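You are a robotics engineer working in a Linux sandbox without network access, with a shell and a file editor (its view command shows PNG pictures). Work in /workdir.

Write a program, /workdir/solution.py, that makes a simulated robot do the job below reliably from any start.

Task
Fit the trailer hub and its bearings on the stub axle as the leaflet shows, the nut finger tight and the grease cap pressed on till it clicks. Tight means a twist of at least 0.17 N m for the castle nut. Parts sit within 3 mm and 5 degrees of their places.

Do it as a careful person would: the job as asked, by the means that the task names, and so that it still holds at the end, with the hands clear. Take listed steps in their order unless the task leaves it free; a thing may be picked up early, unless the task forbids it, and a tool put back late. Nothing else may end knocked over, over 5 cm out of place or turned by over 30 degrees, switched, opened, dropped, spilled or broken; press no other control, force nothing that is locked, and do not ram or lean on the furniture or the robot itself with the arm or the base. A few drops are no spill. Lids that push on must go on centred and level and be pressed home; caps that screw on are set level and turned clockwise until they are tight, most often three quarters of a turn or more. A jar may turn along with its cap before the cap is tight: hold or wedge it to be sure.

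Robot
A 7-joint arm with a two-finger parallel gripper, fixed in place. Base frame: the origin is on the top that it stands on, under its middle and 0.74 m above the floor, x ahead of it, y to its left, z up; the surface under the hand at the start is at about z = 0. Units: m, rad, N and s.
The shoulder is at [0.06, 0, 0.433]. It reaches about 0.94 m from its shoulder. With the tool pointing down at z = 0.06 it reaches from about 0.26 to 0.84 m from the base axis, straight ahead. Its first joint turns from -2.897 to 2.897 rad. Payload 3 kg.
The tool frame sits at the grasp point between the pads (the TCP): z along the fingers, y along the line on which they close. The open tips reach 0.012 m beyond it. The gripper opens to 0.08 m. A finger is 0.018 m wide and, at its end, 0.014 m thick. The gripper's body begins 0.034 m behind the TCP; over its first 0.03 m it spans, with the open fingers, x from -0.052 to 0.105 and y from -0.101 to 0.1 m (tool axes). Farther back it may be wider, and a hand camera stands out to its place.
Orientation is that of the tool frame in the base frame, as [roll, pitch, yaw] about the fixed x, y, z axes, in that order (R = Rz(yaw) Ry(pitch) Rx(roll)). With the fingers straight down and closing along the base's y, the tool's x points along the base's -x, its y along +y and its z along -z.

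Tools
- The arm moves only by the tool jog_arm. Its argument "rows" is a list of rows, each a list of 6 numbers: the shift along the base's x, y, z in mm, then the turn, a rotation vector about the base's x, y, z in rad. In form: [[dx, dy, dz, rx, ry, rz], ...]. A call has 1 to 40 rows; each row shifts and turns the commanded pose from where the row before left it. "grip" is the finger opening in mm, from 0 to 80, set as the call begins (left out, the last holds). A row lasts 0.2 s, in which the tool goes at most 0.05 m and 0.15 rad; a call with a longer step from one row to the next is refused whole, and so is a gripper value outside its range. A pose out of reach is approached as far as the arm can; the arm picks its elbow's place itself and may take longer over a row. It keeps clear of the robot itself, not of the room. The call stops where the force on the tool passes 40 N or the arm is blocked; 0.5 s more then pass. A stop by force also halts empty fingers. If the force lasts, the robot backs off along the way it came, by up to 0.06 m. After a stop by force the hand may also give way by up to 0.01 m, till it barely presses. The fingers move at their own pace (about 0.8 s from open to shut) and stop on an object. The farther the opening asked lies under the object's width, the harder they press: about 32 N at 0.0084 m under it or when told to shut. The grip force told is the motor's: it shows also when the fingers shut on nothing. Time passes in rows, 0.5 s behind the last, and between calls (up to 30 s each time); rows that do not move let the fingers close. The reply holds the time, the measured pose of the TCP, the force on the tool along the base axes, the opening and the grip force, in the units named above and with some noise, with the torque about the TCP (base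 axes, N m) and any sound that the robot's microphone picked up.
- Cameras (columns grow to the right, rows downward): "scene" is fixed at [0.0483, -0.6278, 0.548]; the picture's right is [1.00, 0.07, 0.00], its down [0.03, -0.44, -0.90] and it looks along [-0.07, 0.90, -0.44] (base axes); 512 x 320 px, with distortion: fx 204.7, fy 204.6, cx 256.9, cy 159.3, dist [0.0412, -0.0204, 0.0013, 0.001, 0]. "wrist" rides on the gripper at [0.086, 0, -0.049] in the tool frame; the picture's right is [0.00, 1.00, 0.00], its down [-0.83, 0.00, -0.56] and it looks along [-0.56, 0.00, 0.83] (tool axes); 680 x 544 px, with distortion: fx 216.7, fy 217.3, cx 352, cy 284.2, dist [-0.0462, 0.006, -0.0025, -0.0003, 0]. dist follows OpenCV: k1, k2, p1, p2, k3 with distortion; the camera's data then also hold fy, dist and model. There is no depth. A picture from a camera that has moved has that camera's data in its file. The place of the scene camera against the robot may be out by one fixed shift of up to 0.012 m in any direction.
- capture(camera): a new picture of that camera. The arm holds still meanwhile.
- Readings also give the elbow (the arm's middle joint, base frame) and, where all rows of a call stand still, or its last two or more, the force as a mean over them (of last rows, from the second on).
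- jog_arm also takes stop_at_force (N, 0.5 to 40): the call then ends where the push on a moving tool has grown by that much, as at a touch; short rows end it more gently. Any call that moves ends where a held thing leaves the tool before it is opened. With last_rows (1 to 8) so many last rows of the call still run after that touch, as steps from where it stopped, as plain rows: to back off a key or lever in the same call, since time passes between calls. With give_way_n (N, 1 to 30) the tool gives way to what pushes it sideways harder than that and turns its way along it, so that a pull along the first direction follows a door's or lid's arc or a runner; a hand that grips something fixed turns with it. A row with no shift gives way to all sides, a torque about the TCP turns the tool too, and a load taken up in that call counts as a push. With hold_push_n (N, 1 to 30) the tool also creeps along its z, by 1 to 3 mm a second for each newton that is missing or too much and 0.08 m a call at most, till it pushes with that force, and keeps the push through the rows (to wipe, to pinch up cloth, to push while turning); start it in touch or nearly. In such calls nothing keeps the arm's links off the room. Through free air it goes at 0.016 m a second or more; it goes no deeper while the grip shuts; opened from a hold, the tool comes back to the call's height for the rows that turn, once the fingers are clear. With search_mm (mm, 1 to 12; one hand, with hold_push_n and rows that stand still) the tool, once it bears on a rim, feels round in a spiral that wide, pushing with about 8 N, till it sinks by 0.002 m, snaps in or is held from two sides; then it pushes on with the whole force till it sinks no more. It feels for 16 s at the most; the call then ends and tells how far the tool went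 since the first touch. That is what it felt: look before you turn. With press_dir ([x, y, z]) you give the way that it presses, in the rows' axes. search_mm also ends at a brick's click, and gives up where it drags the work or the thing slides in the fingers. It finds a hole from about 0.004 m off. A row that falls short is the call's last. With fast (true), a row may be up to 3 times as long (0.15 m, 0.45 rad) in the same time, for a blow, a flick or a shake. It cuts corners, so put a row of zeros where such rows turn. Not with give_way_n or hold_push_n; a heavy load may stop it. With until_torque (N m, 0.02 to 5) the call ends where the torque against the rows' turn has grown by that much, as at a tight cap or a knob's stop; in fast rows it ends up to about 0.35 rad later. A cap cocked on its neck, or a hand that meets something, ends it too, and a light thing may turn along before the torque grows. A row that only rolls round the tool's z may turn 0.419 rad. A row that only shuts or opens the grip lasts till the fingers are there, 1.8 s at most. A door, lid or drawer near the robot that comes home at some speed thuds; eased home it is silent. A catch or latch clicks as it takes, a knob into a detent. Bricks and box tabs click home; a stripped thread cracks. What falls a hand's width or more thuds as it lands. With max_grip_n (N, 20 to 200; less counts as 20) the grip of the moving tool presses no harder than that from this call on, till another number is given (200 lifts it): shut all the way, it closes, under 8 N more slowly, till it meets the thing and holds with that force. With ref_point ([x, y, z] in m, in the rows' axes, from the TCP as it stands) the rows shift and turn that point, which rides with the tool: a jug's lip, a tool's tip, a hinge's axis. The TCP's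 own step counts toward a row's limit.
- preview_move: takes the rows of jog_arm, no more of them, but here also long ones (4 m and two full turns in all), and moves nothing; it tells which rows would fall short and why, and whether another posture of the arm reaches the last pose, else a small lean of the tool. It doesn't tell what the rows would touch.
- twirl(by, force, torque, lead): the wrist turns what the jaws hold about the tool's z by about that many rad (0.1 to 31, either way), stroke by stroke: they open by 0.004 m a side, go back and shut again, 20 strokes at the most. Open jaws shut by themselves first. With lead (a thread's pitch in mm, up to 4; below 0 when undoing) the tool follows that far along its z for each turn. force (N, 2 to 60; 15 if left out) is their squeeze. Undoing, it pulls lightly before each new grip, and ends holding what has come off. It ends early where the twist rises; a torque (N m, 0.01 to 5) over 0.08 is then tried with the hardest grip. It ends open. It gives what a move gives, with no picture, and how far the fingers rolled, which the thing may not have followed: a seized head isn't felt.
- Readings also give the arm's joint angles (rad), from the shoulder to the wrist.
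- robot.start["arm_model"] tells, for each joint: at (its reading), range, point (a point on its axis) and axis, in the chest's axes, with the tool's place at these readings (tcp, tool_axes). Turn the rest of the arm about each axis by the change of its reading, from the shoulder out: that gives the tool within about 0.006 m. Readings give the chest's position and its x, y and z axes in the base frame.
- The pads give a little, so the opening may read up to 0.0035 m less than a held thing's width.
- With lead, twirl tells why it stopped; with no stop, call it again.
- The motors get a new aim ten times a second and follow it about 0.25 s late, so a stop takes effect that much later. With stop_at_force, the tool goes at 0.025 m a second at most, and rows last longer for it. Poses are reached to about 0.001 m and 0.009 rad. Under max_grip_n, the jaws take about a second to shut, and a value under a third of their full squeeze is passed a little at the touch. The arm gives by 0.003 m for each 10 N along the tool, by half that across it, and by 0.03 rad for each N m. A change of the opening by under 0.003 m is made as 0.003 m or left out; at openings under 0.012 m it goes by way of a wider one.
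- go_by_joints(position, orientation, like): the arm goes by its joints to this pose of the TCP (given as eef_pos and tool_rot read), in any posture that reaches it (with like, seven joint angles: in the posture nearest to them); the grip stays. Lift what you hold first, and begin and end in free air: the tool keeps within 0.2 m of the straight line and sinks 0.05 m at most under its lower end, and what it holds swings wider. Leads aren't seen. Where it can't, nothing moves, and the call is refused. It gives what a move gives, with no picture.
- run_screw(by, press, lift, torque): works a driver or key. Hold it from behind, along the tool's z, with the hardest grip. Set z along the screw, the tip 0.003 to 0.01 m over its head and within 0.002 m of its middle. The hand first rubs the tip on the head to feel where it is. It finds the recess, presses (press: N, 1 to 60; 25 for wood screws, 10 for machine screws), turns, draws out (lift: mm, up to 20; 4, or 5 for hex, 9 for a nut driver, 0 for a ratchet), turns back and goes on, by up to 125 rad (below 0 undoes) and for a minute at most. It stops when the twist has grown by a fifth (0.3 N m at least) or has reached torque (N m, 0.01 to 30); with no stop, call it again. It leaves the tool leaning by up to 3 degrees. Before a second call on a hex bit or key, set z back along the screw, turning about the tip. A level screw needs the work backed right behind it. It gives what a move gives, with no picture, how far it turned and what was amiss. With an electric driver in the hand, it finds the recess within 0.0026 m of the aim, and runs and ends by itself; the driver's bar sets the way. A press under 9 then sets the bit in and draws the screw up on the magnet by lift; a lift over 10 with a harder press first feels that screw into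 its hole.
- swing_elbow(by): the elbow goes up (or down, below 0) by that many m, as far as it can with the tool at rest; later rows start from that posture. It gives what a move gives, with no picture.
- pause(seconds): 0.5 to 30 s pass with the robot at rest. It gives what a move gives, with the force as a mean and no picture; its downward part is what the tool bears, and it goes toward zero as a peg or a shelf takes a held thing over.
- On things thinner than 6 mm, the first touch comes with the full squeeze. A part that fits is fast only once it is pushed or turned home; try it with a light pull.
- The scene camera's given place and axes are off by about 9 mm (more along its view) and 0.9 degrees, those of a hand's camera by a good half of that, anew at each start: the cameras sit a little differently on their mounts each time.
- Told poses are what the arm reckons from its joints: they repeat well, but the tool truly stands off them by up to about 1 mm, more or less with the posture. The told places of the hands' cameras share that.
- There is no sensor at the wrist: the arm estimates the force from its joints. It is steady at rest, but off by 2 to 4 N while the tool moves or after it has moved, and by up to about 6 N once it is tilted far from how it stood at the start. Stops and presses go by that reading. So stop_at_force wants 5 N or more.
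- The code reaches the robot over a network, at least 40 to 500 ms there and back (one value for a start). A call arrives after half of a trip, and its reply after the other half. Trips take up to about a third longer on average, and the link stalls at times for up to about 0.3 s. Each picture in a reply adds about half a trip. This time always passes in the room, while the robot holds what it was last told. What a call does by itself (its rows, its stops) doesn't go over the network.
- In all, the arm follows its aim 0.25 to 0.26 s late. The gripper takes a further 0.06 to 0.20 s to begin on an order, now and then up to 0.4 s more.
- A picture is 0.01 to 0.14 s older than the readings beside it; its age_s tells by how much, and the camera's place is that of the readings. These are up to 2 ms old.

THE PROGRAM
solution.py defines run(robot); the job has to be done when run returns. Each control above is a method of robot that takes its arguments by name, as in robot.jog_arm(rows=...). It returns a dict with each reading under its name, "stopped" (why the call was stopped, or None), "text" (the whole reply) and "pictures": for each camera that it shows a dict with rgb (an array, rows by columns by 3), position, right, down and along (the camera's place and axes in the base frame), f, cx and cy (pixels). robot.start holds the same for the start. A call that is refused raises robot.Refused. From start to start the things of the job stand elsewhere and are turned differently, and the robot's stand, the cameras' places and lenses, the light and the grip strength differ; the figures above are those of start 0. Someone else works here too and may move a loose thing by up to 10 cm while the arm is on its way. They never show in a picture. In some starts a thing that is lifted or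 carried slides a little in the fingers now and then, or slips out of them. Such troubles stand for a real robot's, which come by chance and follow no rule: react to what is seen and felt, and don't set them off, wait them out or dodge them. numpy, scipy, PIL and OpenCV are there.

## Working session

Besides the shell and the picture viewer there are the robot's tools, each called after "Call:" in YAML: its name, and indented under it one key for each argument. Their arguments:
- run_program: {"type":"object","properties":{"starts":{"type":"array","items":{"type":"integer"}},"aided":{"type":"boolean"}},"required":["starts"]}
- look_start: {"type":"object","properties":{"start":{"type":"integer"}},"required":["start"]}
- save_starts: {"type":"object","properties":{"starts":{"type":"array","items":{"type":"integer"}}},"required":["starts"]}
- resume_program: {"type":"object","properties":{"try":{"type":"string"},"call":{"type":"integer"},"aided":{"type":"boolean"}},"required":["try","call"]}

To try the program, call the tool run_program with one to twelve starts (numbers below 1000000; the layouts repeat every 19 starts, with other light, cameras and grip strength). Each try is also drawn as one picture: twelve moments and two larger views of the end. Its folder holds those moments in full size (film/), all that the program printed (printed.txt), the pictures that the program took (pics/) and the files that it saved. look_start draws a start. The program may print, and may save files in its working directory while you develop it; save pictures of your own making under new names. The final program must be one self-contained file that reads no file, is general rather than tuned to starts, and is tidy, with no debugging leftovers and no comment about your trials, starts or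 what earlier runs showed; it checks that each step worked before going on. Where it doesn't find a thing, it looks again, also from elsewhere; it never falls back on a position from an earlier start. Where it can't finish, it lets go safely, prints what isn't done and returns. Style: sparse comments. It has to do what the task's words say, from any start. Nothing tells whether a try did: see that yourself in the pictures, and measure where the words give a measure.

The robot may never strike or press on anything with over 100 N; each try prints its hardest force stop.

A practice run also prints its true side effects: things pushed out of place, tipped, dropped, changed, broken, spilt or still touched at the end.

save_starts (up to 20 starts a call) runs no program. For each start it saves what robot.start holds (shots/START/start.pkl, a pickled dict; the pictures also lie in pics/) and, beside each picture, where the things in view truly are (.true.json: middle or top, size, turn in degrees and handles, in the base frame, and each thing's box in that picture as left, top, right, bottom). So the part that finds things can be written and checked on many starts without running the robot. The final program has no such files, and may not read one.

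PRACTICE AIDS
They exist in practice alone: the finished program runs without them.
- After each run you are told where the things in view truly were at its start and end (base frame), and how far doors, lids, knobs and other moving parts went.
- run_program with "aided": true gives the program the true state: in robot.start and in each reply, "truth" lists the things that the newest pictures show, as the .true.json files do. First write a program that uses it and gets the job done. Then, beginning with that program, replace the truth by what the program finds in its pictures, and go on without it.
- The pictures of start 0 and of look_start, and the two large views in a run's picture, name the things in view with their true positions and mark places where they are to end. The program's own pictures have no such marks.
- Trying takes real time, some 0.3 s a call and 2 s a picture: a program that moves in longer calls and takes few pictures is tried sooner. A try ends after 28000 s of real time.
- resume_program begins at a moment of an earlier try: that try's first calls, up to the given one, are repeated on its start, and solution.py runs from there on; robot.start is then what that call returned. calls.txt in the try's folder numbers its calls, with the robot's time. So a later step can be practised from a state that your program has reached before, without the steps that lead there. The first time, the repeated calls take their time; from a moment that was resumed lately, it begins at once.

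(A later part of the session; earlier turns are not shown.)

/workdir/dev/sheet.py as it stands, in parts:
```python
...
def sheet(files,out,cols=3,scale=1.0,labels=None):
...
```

View /workdir/dev/a.png

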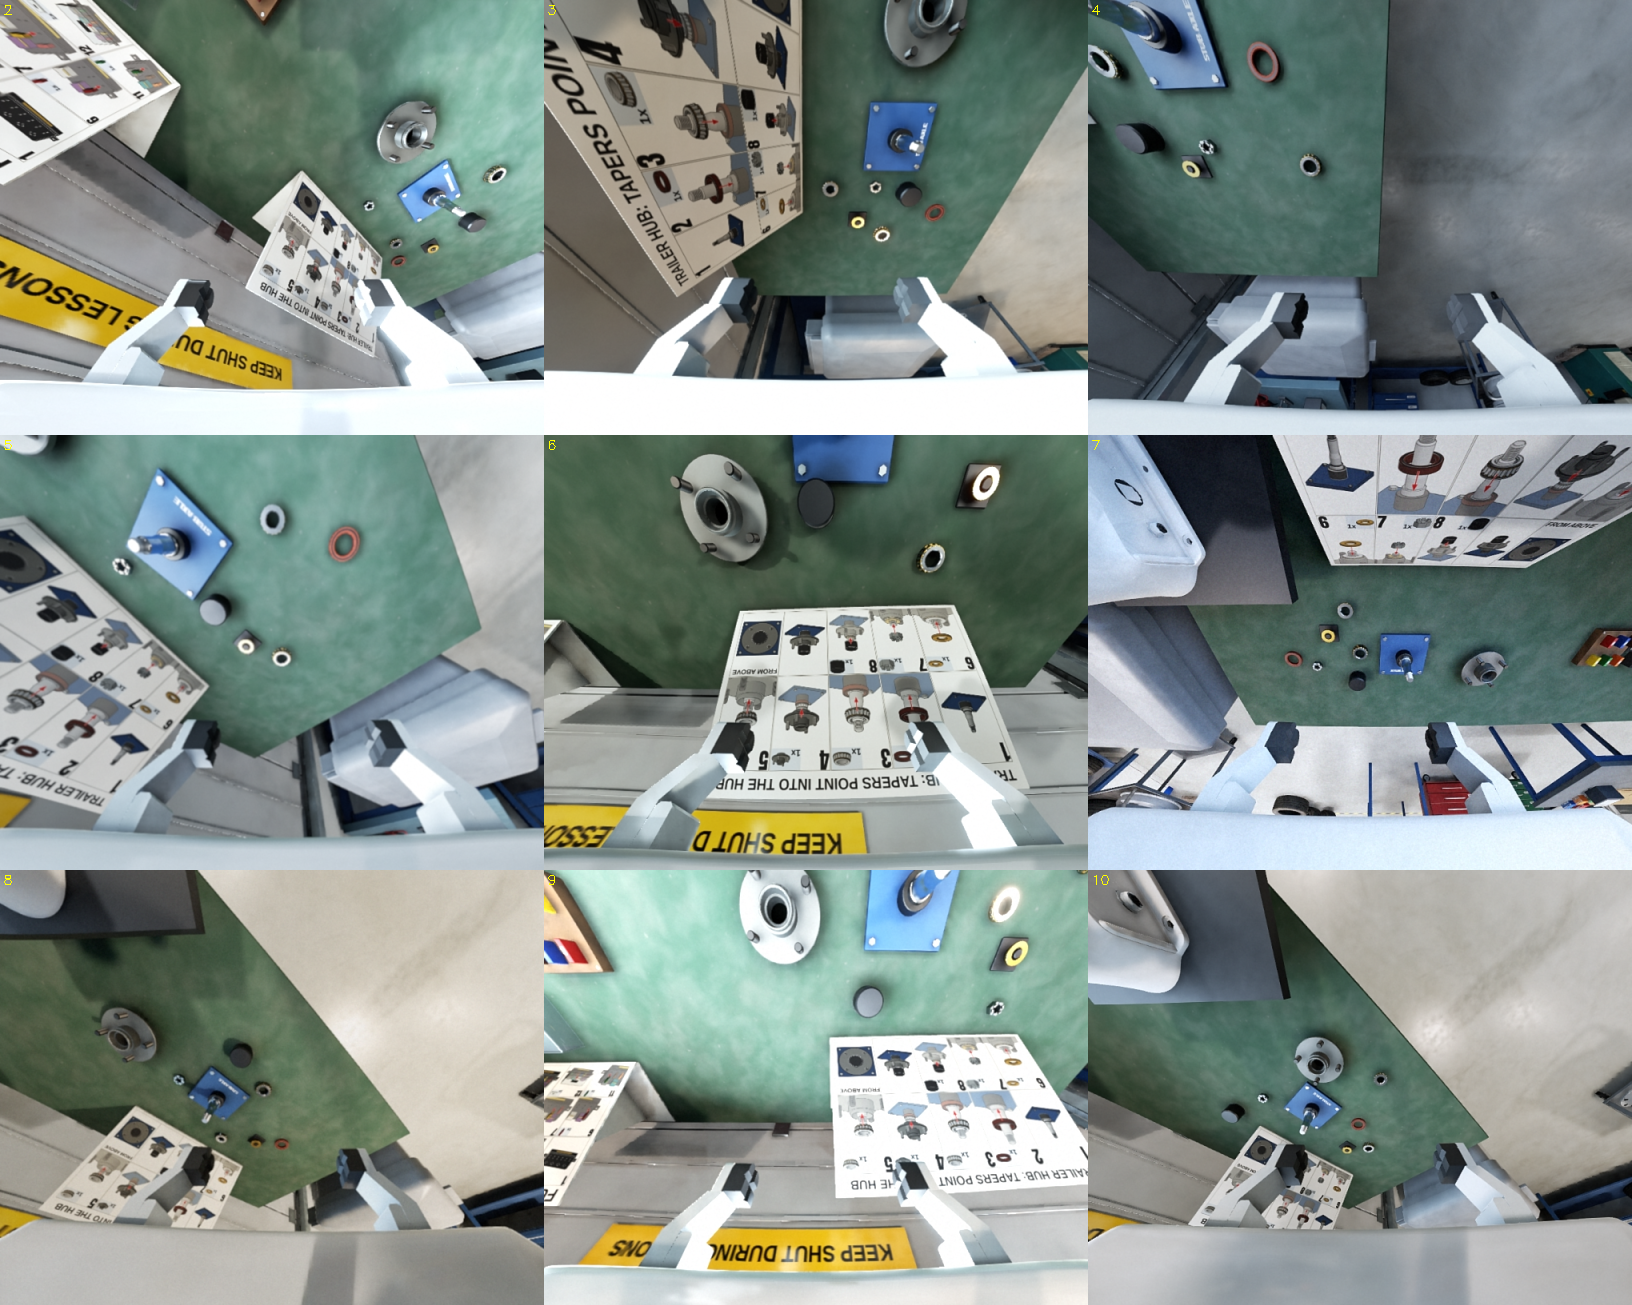

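View /workdir/dev/b.png

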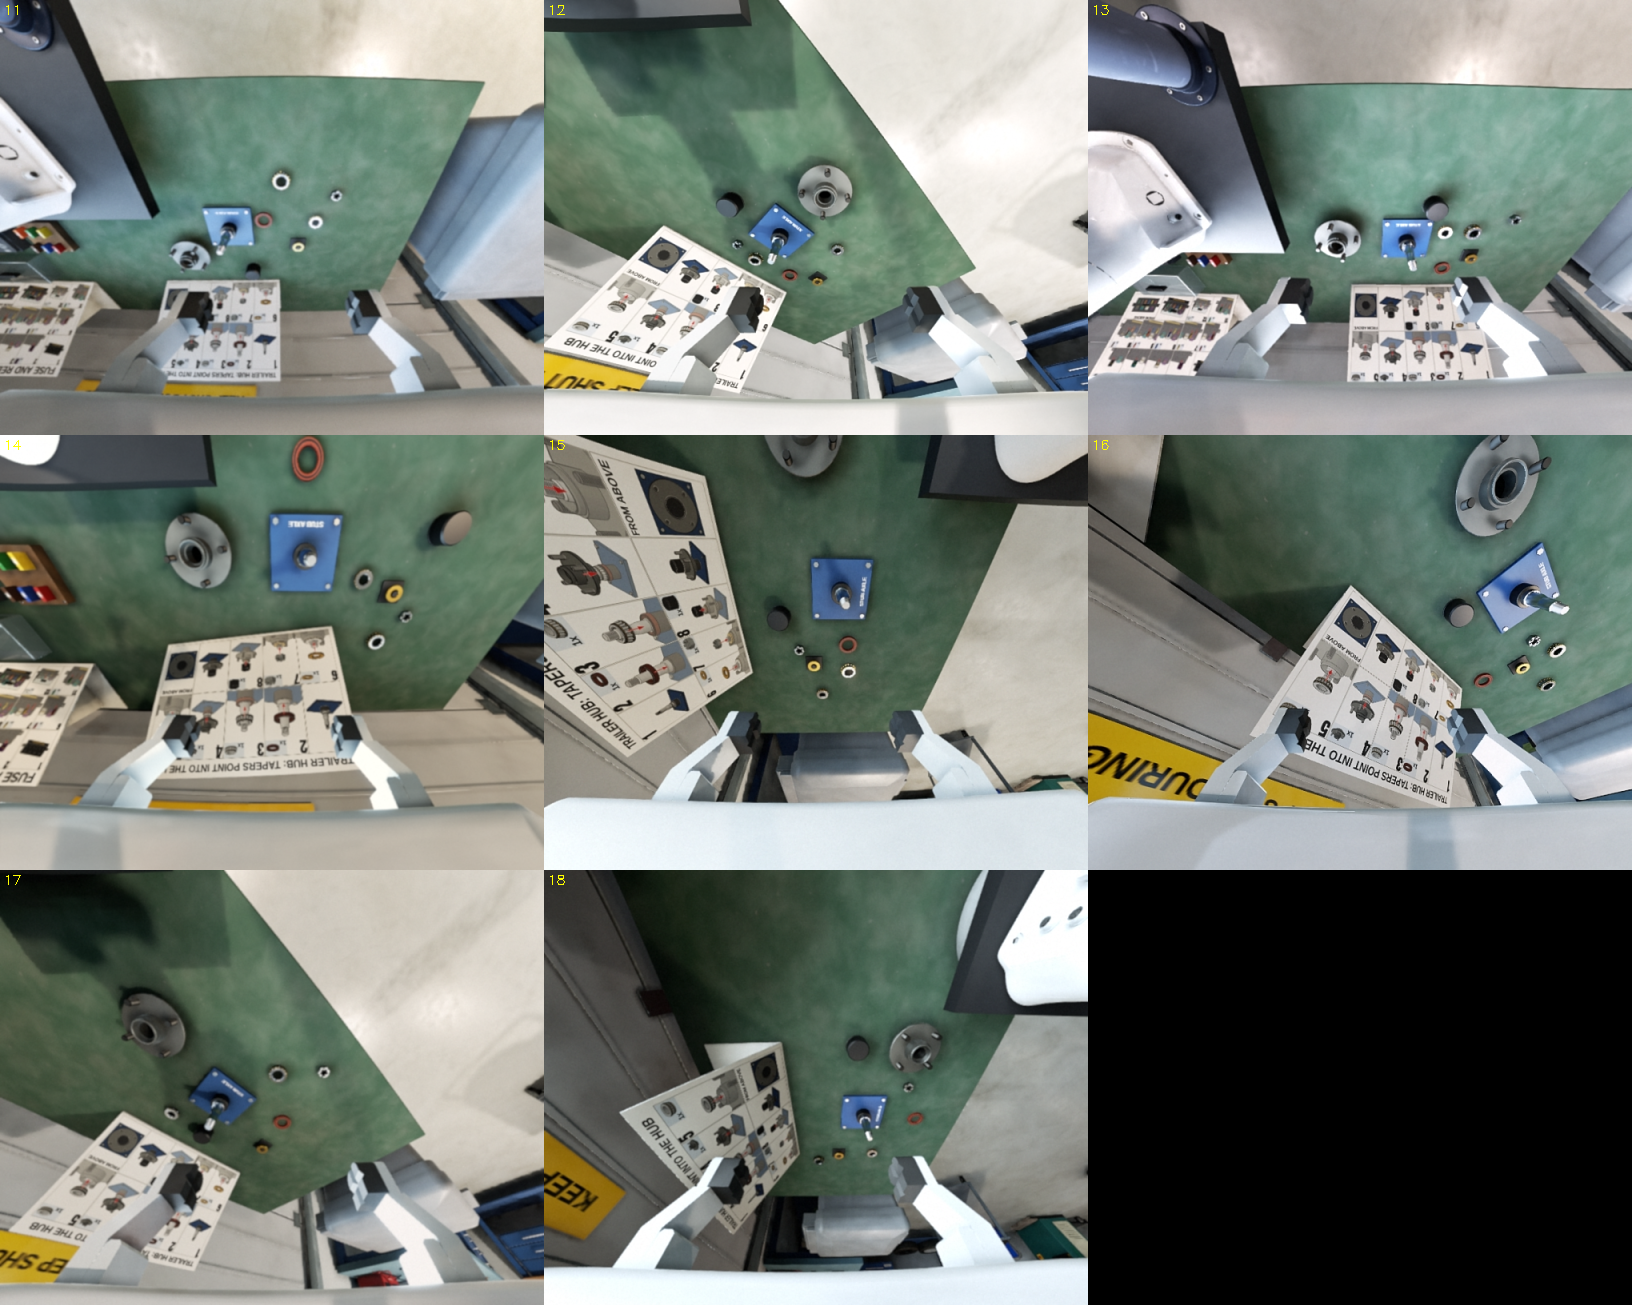

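View /workdir/dev/c.png

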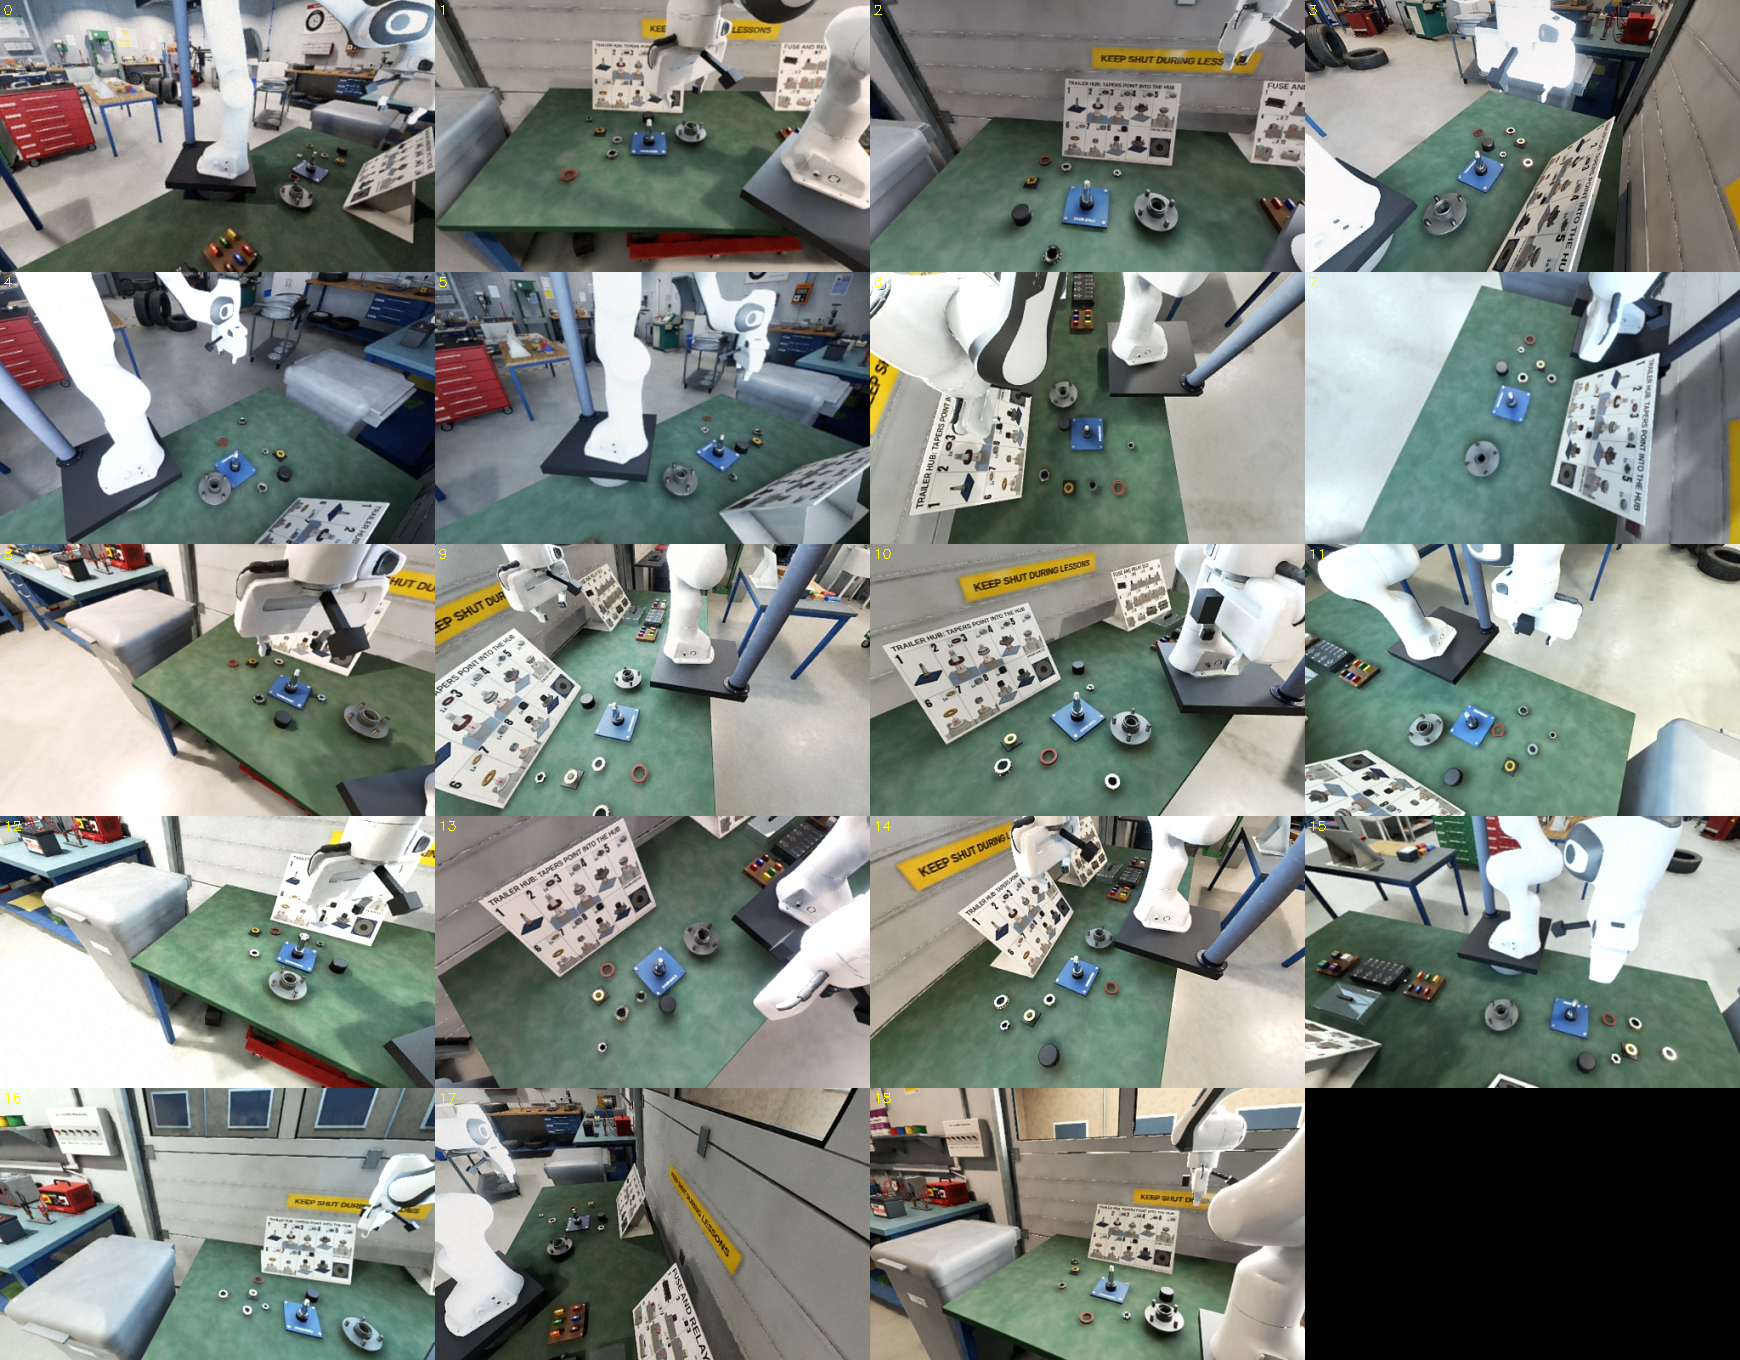

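```bash
cd /workdir && cat > dev/lib0.py <<'E'
import numpy as np, cv2, pickle, os, time
from scipy.spatial.transform import Rotation as Rot

def down(yaw, pitch=0.0):
    """Fingers down; the camera looks along the heading yaw. pitch>0 leans the fingers ahead."""
    return Rot.from_euler('z', yaw).as_matrix() @ Rot.from_euler('y', -pitch).as_matrix() @ np.diag([-1.0, 1.0, -1.0])

class Arm:
    def __init__(s, robot):
        s.r = robot; s.last = robot.start; s.n = 0; s.shots = []
    @property
    def p(s): return np.array(s.last['eef_pos'], float)
    @property
    def R(s): return Rot.from_euler('xyz', s.last['tool_rot']).as_matrix()
    def call(s, name, **kw):
        s.last = getattr(s.r, name)(**kw); s.n += 1
        return s.last
    def jog(s, rows, **kw):
        return s.call('jog_arm', rows=[[float(v) for v in r] for r in rows], **kw)
    def go(s, p=None, R=None, step=0.04, astep=0.14, tail=0, **kw):
        d = np.zeros(3) if p is None else np.asarray(p) - s.p
        w = np.zeros(3) if R is None else Rot.from_matrix(R @ s.R.T).as_rotvec()
        n = max(1, int(np.ceil(max(np.linalg.norm(d) / step, np.linalg.norm(w) / astep))))
        rows = [list(d * 1000 / n) + list(w / n)] * n + [[0] * 6] * tail
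        while rows:
            r = s.jog(rows[:40], **kw); rows = rows[40:]
            if r['stopped']: print('STOP', r['stopped']); break
        return r
    def shot(s, tag='', cam='wrist'):
        r = s.call('capture', camera=cam)
        pic = dict(r['pictures'][cam]); pic['tag'] = tag; pic['p'] = s.p; pic['R'] = s.R; pic['truth'] = r.get('truth'); pic['width']=r['grip_width']
        s.shots.append(pic)
        return pic
    def say(s, tag=''):
        l = s.last
        print(s.n, tag, 't', l['t'], 'p', l['eef_pos'], 'rot', l['tool_rot'], 'F', l['wrist_force'], 'T', l['torque'], 'w', l['grip_width'], 'g', l['gripper_force'], 'stop', l['stopped'])
    def save(s):
        pickle.dump(s.shots, open('shots.pkl', 'wb'))
E
cat > dev/e1.py <<'E'
def run(robot):
    a = Arm(robot)
    print(os.getcwd(), robot.start.keys())
    T = {t['name']: np.array(t['centre']) for t in robot.start['truth']} if isinstance(robot.start['truth'], list) else robot.start['truth']
    print(robot.start['truth'])
    L = np.array([0.503, 0.232, 0.133])
    yaw = np.radians(7)
    u = np.array([np.cos(yaw), np.sin(yaw), 0]); v = np.array([-u[1], u[0], 0])
    r = a.go([0.33, 0.25, 0.33], down(yaw)); print(r['text']); print(r.keys(), r['pictures'].keys())
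    for k in (-0.12, 0.0, 0.12):
        a.go(L - u * 0.10 + v * k + [0, 0, 0.13], down(yaw, 0.35)); a.say(); a.shot('leaf')
    for k in (0.12, 0, -0.12):
        a.go(L - u * 0.14 + v * k + [0, 0, 0.04], down(yaw, 0.35)); a.say(); a.shot('leaf')
    a.go([0.3, 0.35, 0.22], down(yaw))
    for nm, c in dict(large=[0.419, 0.549], small=[0.275, 0.477], washer=[0.3, 0.548], nut=[0.353, 0.601], cap=[0.185, 0.612], seal=[0.102, 0.347], hub=[0.23, 0.154]).items():
        c = np.array(c + [0.0]); y = np.arctan2(c[1], c[0])
        a.go(np.r_[a.p[:2], 0.2]); a.go(c + [0, 0, 0.2], down(y))
        a.go(c + [0, 0, 0.085 if nm == 'hub' else 0.045]); a.say(nm); a.shot(nm)
    a.go(np.r_[a.p[:2], 0.2])
    a.save()
E
cat dev/lib0.py dev/e1.py > solution.py
```

```text
(no output)
```

Call:
run_program:
  starts: [14]
  aided: true

```text
start 14: the program crashed; ended at 3 s after 3 calls; force stops 0; side effects: none; picture: runs/003_start14/film.png
truly, at the start (base frame, m): hub oil seal middle [0.102, 0.347, 0.005], turned -17.0 degrees; large taper bearing middle [0.419, 0.549, 0.008], turned 43.0 degrees; trailer hub middle [0.23, 0.154, 0.03], turned 143.0 degrees; small taper bearing middle [0.275, 0.477, 0.007], turned 30.0 degrees; thrust washer middle [0.3, 0.548, 0.018], turned -90.0 degrees; castle nut middle [0.353, 0.601, 0.008], turned -168.0 degrees; grease cap middle [0.185, 0.612, 0.018], turned 151.0 degrees; hub leaflet middle [0.503, 0.232, 0.133], turned -83.0 degrees
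truly, at the end (base frame, m): hub oil seal middle [0.102, 0.347, 0.005], turned -17.0 degrees; large taper bearing middle [0.419, 0.549, 0.008], turned 43.0 degrees; trailer hub middle [0.23, 0.154, 0.03], turned 143.0 degrees; small taper bearing middle [0.275, 0.477, 0.007], turned 30.0 degrees; thrust washer middle [0.3, 0.548, 0.018], turned -90.0 degrees; castle nut middle [0.353, 0.601, 0.008], turned -168.0 degrees; grease cap middle [0.185, 0.612, 0.018], turned 151.0 degrees; hub leaflet middle [0.503, 0.232, 0.133], turned -83.0 degrees; maxi fuse middle [0.295, -0.199, 0.025], turned -90.0 degrees; maxi fuse middle [0.235, -0.199, 0.025], turned -90.0 degrees
3, 0.154, 0.03], 'size': [0.12, 0.12, 0.06], 'yaw': 143.0, 'tilt': 0, 'foot_top_z': [0.0, 0.06]}, {'name': 'small taper bearing', 'centre': [0.275, 0.477, 0.007], 'size': [0.038, 0.038, 0.014], 'yaw': 30.0, 'tilt': 0, 'foot_top_z': [0.0, 0.014]}, {'name': 'thrust washer', 'centre': [0.3, 0.548, 0.018], 'size': [0.034, 0.034, 0.004], 'yaw': -90.0, 'tilt': 0, 'foot_top_z': [0.016, 0.02]}, {'name': 'castle nut', 'centre': [0.353, 0.601, 0.008], 'size': [0.024, 0.028, 0.015], 'yaw': -168.0, 'tilt': 0, 'foot_top_z': [0.0, 0.015]}, {'name': 'grease cap', 'centre': [0.185, 0.612, 0.018], 'size': [0.052, 0.052, 0.036], 'yaw': 151.0, 'tilt': 0, 'foot_top_z': [0.0, 0.036]}, {'name': 'hub leaflet', 'centre': [0.503, 0.232, 0.133], 'size': [0.42, 0.193, 0.265], 'yaw': -83.0, 'tilt': 0, 'foot_top_z': [0.0, 0.265]}]
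t: 1.0
eef_pos: [0.3299, 0.2501, 0.3301]
tool_rot: [3.14, -0.003, -3.02]
wrist_force: [-2.4, 1.1, 0.0]
torque: [-0.04, -0.2, 0.06]
grip_width: 0.08
gripper_force: 0.1
joint angles: [0.787, -0.396, -0.045, 2.77, -0.019, 0.768, 0.639]
elbow: [0.0299, -0.0352, 0.7561]
joints allow a turn about the tool's z of: [1.745, -5.061]
chest position: [0.0001, 0.0, 0.4331]
chest axes: [[1.0, 0.0, 0.0], [0.0, 1.0, 0.0], [0.0, 0.0, 1.0]]
dict_keys(['stopped', 'text', 't', 'eef_pos', 'tool_rot', 'wrist_force', 'torque', 'grip_width', 'gripper_force', 'joint angles', 'elbow', "joints allow a turn about the tool's z of", 'chest position', 'chest axes', 'truth', 'pictures']) dict_keys([])
2  t 2.7 p [0.4187, 0.1005, 0.2626] rot [-3.139, 0.35, -3.017] F [-0.4, 0.9, 0.3] T [-0.01, 0.07, 0.15] w 0.08 g 0.0 stop None
Traceback (most recent call last):
  File "solution.py", line 49, in run
    a.go(L - u * 0.10 + v * k + [0, 0, 0.13], down(yaw, 0.35)); a.say(); a.shot('leaf')
                                                                         ~~~~~~^^^^^^^^
  File "solution.py", line 31, in shot
    pic = dict(r['pictures'][cam]); pic['tag'] = tag; pic['p'] = s.p; pic['R'] = s.R; pic['truth'] = r.get('truth'); pic['width']=r['grip_width']
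                                                                 ^^^
  File "solution.py", line 12, in p
    def p(s): return np.array(s.last['eef_pos'], float)
                              ~~~~~~^^^^^^^^^^^
KeyError: 'eef_pos'
```

```bash
cd /workdir && python3 - <<'E'
s=open('dev/lib0.py').read()
s=s.replace("r = s.call('capture', camera=cam)","r = s.r.capture(camera=cam); s.n += 1").replace("pic['width']=r['grip_width']","pic['width']=s.last['grip_width']")
open('dev/lib0.py','w').write(s)
s=open('dev/e1.py').read()
s=s.replace("    print(robot.start['truth'])\n","").replace("print(r['text']); print(r.keys(), r['pictures'].keys())","r=robot.capture(camera='wrist'); print(r.keys(), r['text'])")
open('dev/e1.py','w').write(s)
E
cat dev/lib0.py dev/e1.py > solution.py
```

```text
(no output)
```

Call:
run_program:
  starts: [14]
  aided: true

```text
start 14: the program ran to its end; ended at 49 s after 44 calls; force stops 0; side effects: none; picture: runs/004_start14/film.png
truly, at the start (base frame, m): hub oil seal middle [0.102, 0.347, 0.005], turned -17.0 degrees; large taper bearing middle [0.419, 0.549, 0.008], turned 43.0 degrees; trailer hub middle [0.23, 0.154, 0.03], turned 143.0 degrees; small taper bearing middle [0.275, 0.477, 0.007], turned 30.0 degrees; thrust washer middle [0.3, 0.548, 0.018], turned -90.0 degrees; castle nut middle [0.353, 0.601, 0.008], turned -168.0 degrees; grease cap middle [0.185, 0.612, 0.018], turned 151.0 degrees; hub leaflet middle [0.503, 0.232, 0.133], turned -83.0 degrees
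truly, at the end (base frame, m): hub oil seal middle [0.102, 0.347, 0.005], turned -17.0 degrees; large taper bearing middle [0.419, 0.549, 0.008], turned 43.0 degrees; trailer hub middle [0.23, 0.154, 0.03], turned 143.0 degrees; small taper bearing middle [0.275, 0.477, 0.007], turned 30.0 degrees; thrust washer middle [0.3, 0.548, 0.018], turned -90.0 degrees; castle nut middle [0.353, 0.601, 0.008], turned -168.0 degrees; grease cap middle [0.185, 0.612, 0.018], turned 151.0 degrees; hub leaflet middle [0.503, 0.232, 0.133], turned -83.0 degrees
/workdir/runs/004_start14 dict_keys(['stopped', 'text', 't', 'eef_pos', 'tool_rot', 'wrist_force', 'torque', 'grip_width', 'gripper_force', 'joint angles', 'elbow', 'chest position', 'chest axes', 'truth', 'pictures', 'arm_model'])
dict_keys(['stopped', 'text', 'taken', 'truth', 'pictures']) taken
2  t 2.9 p [0.4181, 0.1007, 0.2628] rot [-3.142, 0.352, -3.023] F [0.0, -0.1, 1.3] T [0.1, 0.26, 0.06] w 0.08 g 0.1 stop None
4  t 4.6 p [0.4037, 0.2202, 0.2631] rot [-3.138, 0.353, -3.016] F [0.5, -3.2, 1.0] T [0.43, 0.1, 0.25] w 0.08 g 0.1 stop None
6  t 6.3 p [0.3896, 0.3384, 0.263] rot [3.14, 0.351, -3.021] F [-1.3, -1.2, 2.5] T [0.17, -0.01, 0.22] w 0.08 g 0.0 stop None
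8  t 7.8 p [0.3486, 0.3343, 0.1732] rot [3.138, 0.353, -3.021] F [-0.3, 0.1, 2.5] T [0.01, 0.14, 0.13] w 0.08 g 0.1 stop None
10  t 9.8 p [0.365, 0.2149, 0.1738] rot [3.141, 0.344, -3.018] F [-0.3, -0.9, 1.5] T [0.16, 0.2, 0.16] w 0.08 g 0.1 stop None
12  t 11.3 p [0.3784, 0.0956, 0.172] rot [-3.138, 0.348, -3.014] F [0.8, 1.0, 1.5] T [-0.01, 0.22, 0.18] w 0.08 g 0.0 stop None
17 large t 18.9 p [0.4191, 0.5491, 0.046] rot [3.14, 0.003, -2.222] F [-1.1, -0.3, 0.9] T [0.05, -0.09, 0.1] w 0.08 g 0.0 stop None
21 small t 23.7 p [0.2742, 0.4772, 0.0448] rot [3.138, -0.007, -2.098] F [-0.1, -1.9, 1.3] T [0.25, 0.03, 0.22] w 0.08 g 0.1 stop None
25 washer t 28.0 p [0.3004, 0.5488, 0.0455] rot [-3.136, -0.002, -2.068] F [1.0, -3.3, 1.2] T [0.47, 0.18, 0.17] w 0.08 g 0.0 stop None
29 nut t 32.2 p [0.3534, 0.6014, 0.0453] rot [-3.138, -0.002, -2.101] F [-1.9, -0.6, 0.9] T [0.17, -0.13, 0.11] w 0.08 g 0.1 stop None
33 cap t 37.1 p [0.186, 0.6124, 0.0446] rot [3.14, 0.002, -1.864] F [0.8, -1.1, 1.5] T [0.17, 0.17, 0.2] w 0.08 g 0.1 stop None
37 seal t 42.8 p [0.1022, 0.3466, 0.0446] rot [3.14, -0.003, -1.857] F [0.4, -0.9, 1.1] T [0.25, 0.02, 0.13] w 0.08 g 0.0 stop None
41 hub t 47.5 p [0.156, 0.2644, 0.2005] rot [3.14, 0.0, -2.155] F [-0.7, 1.0, -0.5] T [-0.08, 0.07, 0.17] w 0.08 g 0.1 stop None
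```

```bash
cd /workdir && ls runs/004_start14 runs/004_start14/pics; cat runs/004_start14/calls.txt | tail -8 | cut -c1-300; cat > dev/geo.py <<'E'
import numpy as np, cv2, pickle
def K(pic): return np.array([[pic['f'],0,pic['cx']],[0,pic['fy'],pic['cy']],[0,0,1.]])
def axes(pic):
    A=np.array([pic['right'],pic['down'],pic['along']]); u,_,v=np.linalg.svd(A); return u@v
def project(pic,P):
    P=np.asarray(P,float); q=(P-pic['position'])@axes(pic).T
    z=np.maximum(q[...,2],1e-4); x=q[...,0]/z; y=q[...,1]/z
    k1,k2,p1,p2,k3=pic['dist']; r2=x*x+y*y; g=1+k1*r2+k2*r2*r2+k3*r2**3
    xd=x*g+2*p1*x*y+p2*(r2+2*x*x); yd=y*g+p1*(r2+2*y*y)+2*p2*x*y
    return np.stack([pic['f']*xd+pic['cx'],pic['fy']*yd+pic['cy']],-1)
def rays(pic,uv):
    uv=np.asarray(uv,float).reshape(-1,1,2)
    n=cv2.undistortPointsIter(uv,K(pic),np.asarray(pic['dist'],float),None,None,(3,40,1e-9)).reshape(-1,2)
    d=np.c_[n,np.ones(len(n))]@axes(pic); return d/np.linalg.norm(d,axis=1)[:,None]
def onplane(pic,uv,z):
    d=rays(pic,uv); return pic['position']+d*((z-pic['position'][2])/d[:,2])[:,None]
def warp(pic,o,ex,ey,w,h,interp=cv2.INTER_CUBIC):
    i,j=np.meshgrid(np.arange(w),np.arange(h))
    P=np.asarray(o)+i[...,None]*np.asarray(ex)+j[...,None]*np.asarray(ey)
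    m=project(pic,P).astype(np.float32)
    return cv2.remap(pic['rgb'],m[...,0],m[...,1],interp)
def bgr(a): return np.ascontiguousarray(a[...,::-1])
E
python3 - <<'E'
import sys; sys.path.insert(0,'dev')
from geo import *; from sheet import sheet
S=pickle.load(open('runs/004_start14/shots.pkl','rb'))
sheet([cv2.rotate(bgr(s['rgb']),cv2.ROTATE_180) for s in S[:6]],'dev/a.png',3,1.0)
E
```

```text
runs/004_start14:
calls.txt
film
film.png
pics
printed.txt
shots.pkl
solution.py

runs/004_start14/pics:
000_scene.json
000_scene.png
000_wrist.json
000_wrist.png
002_wrist.json
002_wrist.png
004_wrist.json
004_wrist.png
006_wrist.json
006_wrist.png
009_wrist.json
009_wrist.png
011_wrist.json
011_wrist.png
013_wrist.json
013_wrist.png
016_wrist.json
016_wrist.png
022_wrist.json
022_wrist.png
027_wrist.json
027_wrist.png
031_wrist.json
031_wrist.png
036_wrist.json
036_wrist.png
041_wrist.json
041_wrist.png
046_wrist.json
046_wrist.png
051_wrist.json
051_wrist.png
37 41.0 s jog_arm
38 42.8 s jog_arm
39 43.0 s capture
40 44.9 s jog_arm
41 46.7 s jog_arm
42 47.5 s jog_arm
43 47.7 s capture
44 48.7 s jog_arm
```

View /workdir/dev/a.png

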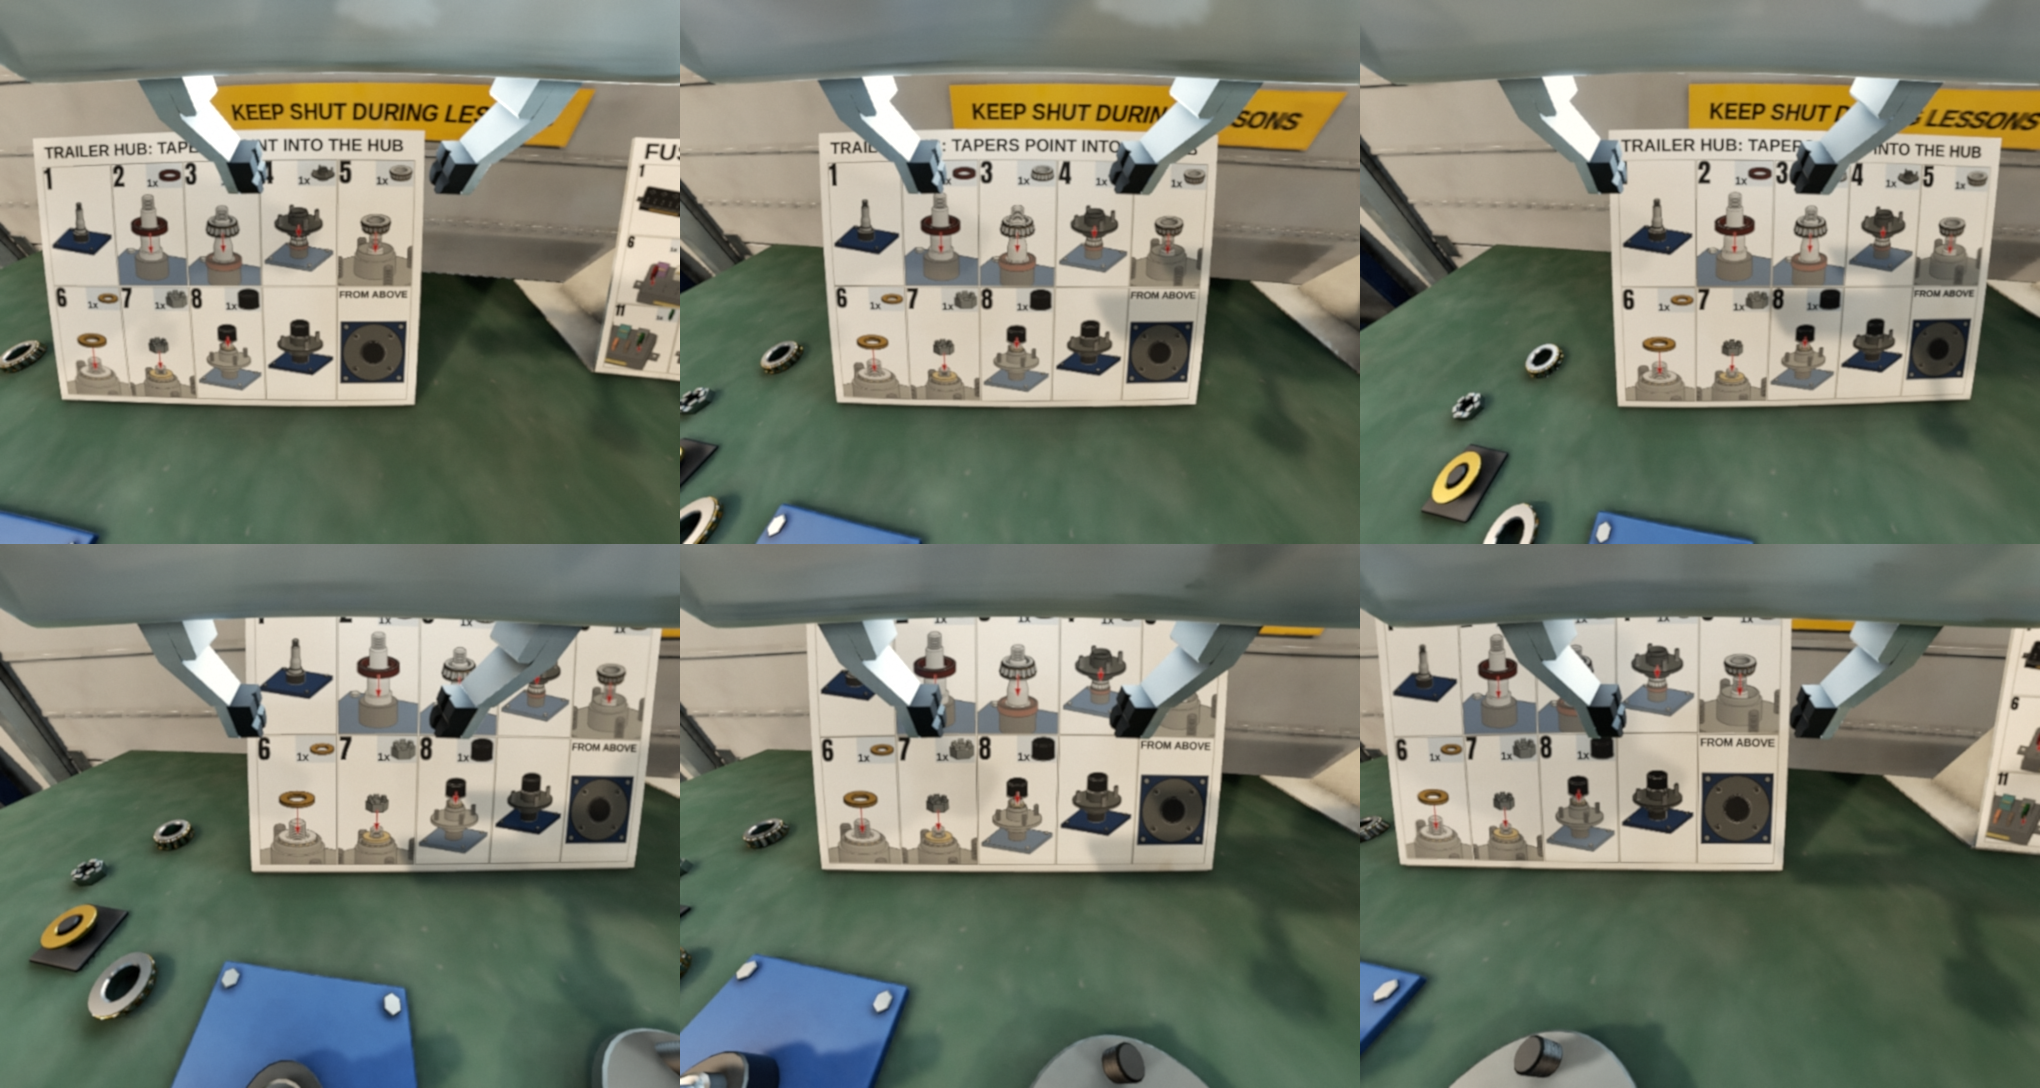

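```bash
cd /workdir && python3 - <<'E'
import sys; sys.path.insert(0,'dev')
from geo import *; from sheet import sheet
S=pickle.load(open('runs/004_start14/shots.pkl','rb'))
im=cv2.rotate(bgr(S[1]['rgb']),cv2.ROTATE_180)[125:410,135:540]
cv2.imwrite('dev/a.png',cv2.resize(im,None,fx=4,fy=4,interpolation=cv2.INTER_CUBIC))
sheet([bgr(s['rgb'])[200:440,200:500] for s in S[6:12]],'dev/b.png',3,2.0,[s['tag'] for s in S[6:12]])
E
```

```text
(no output)
```

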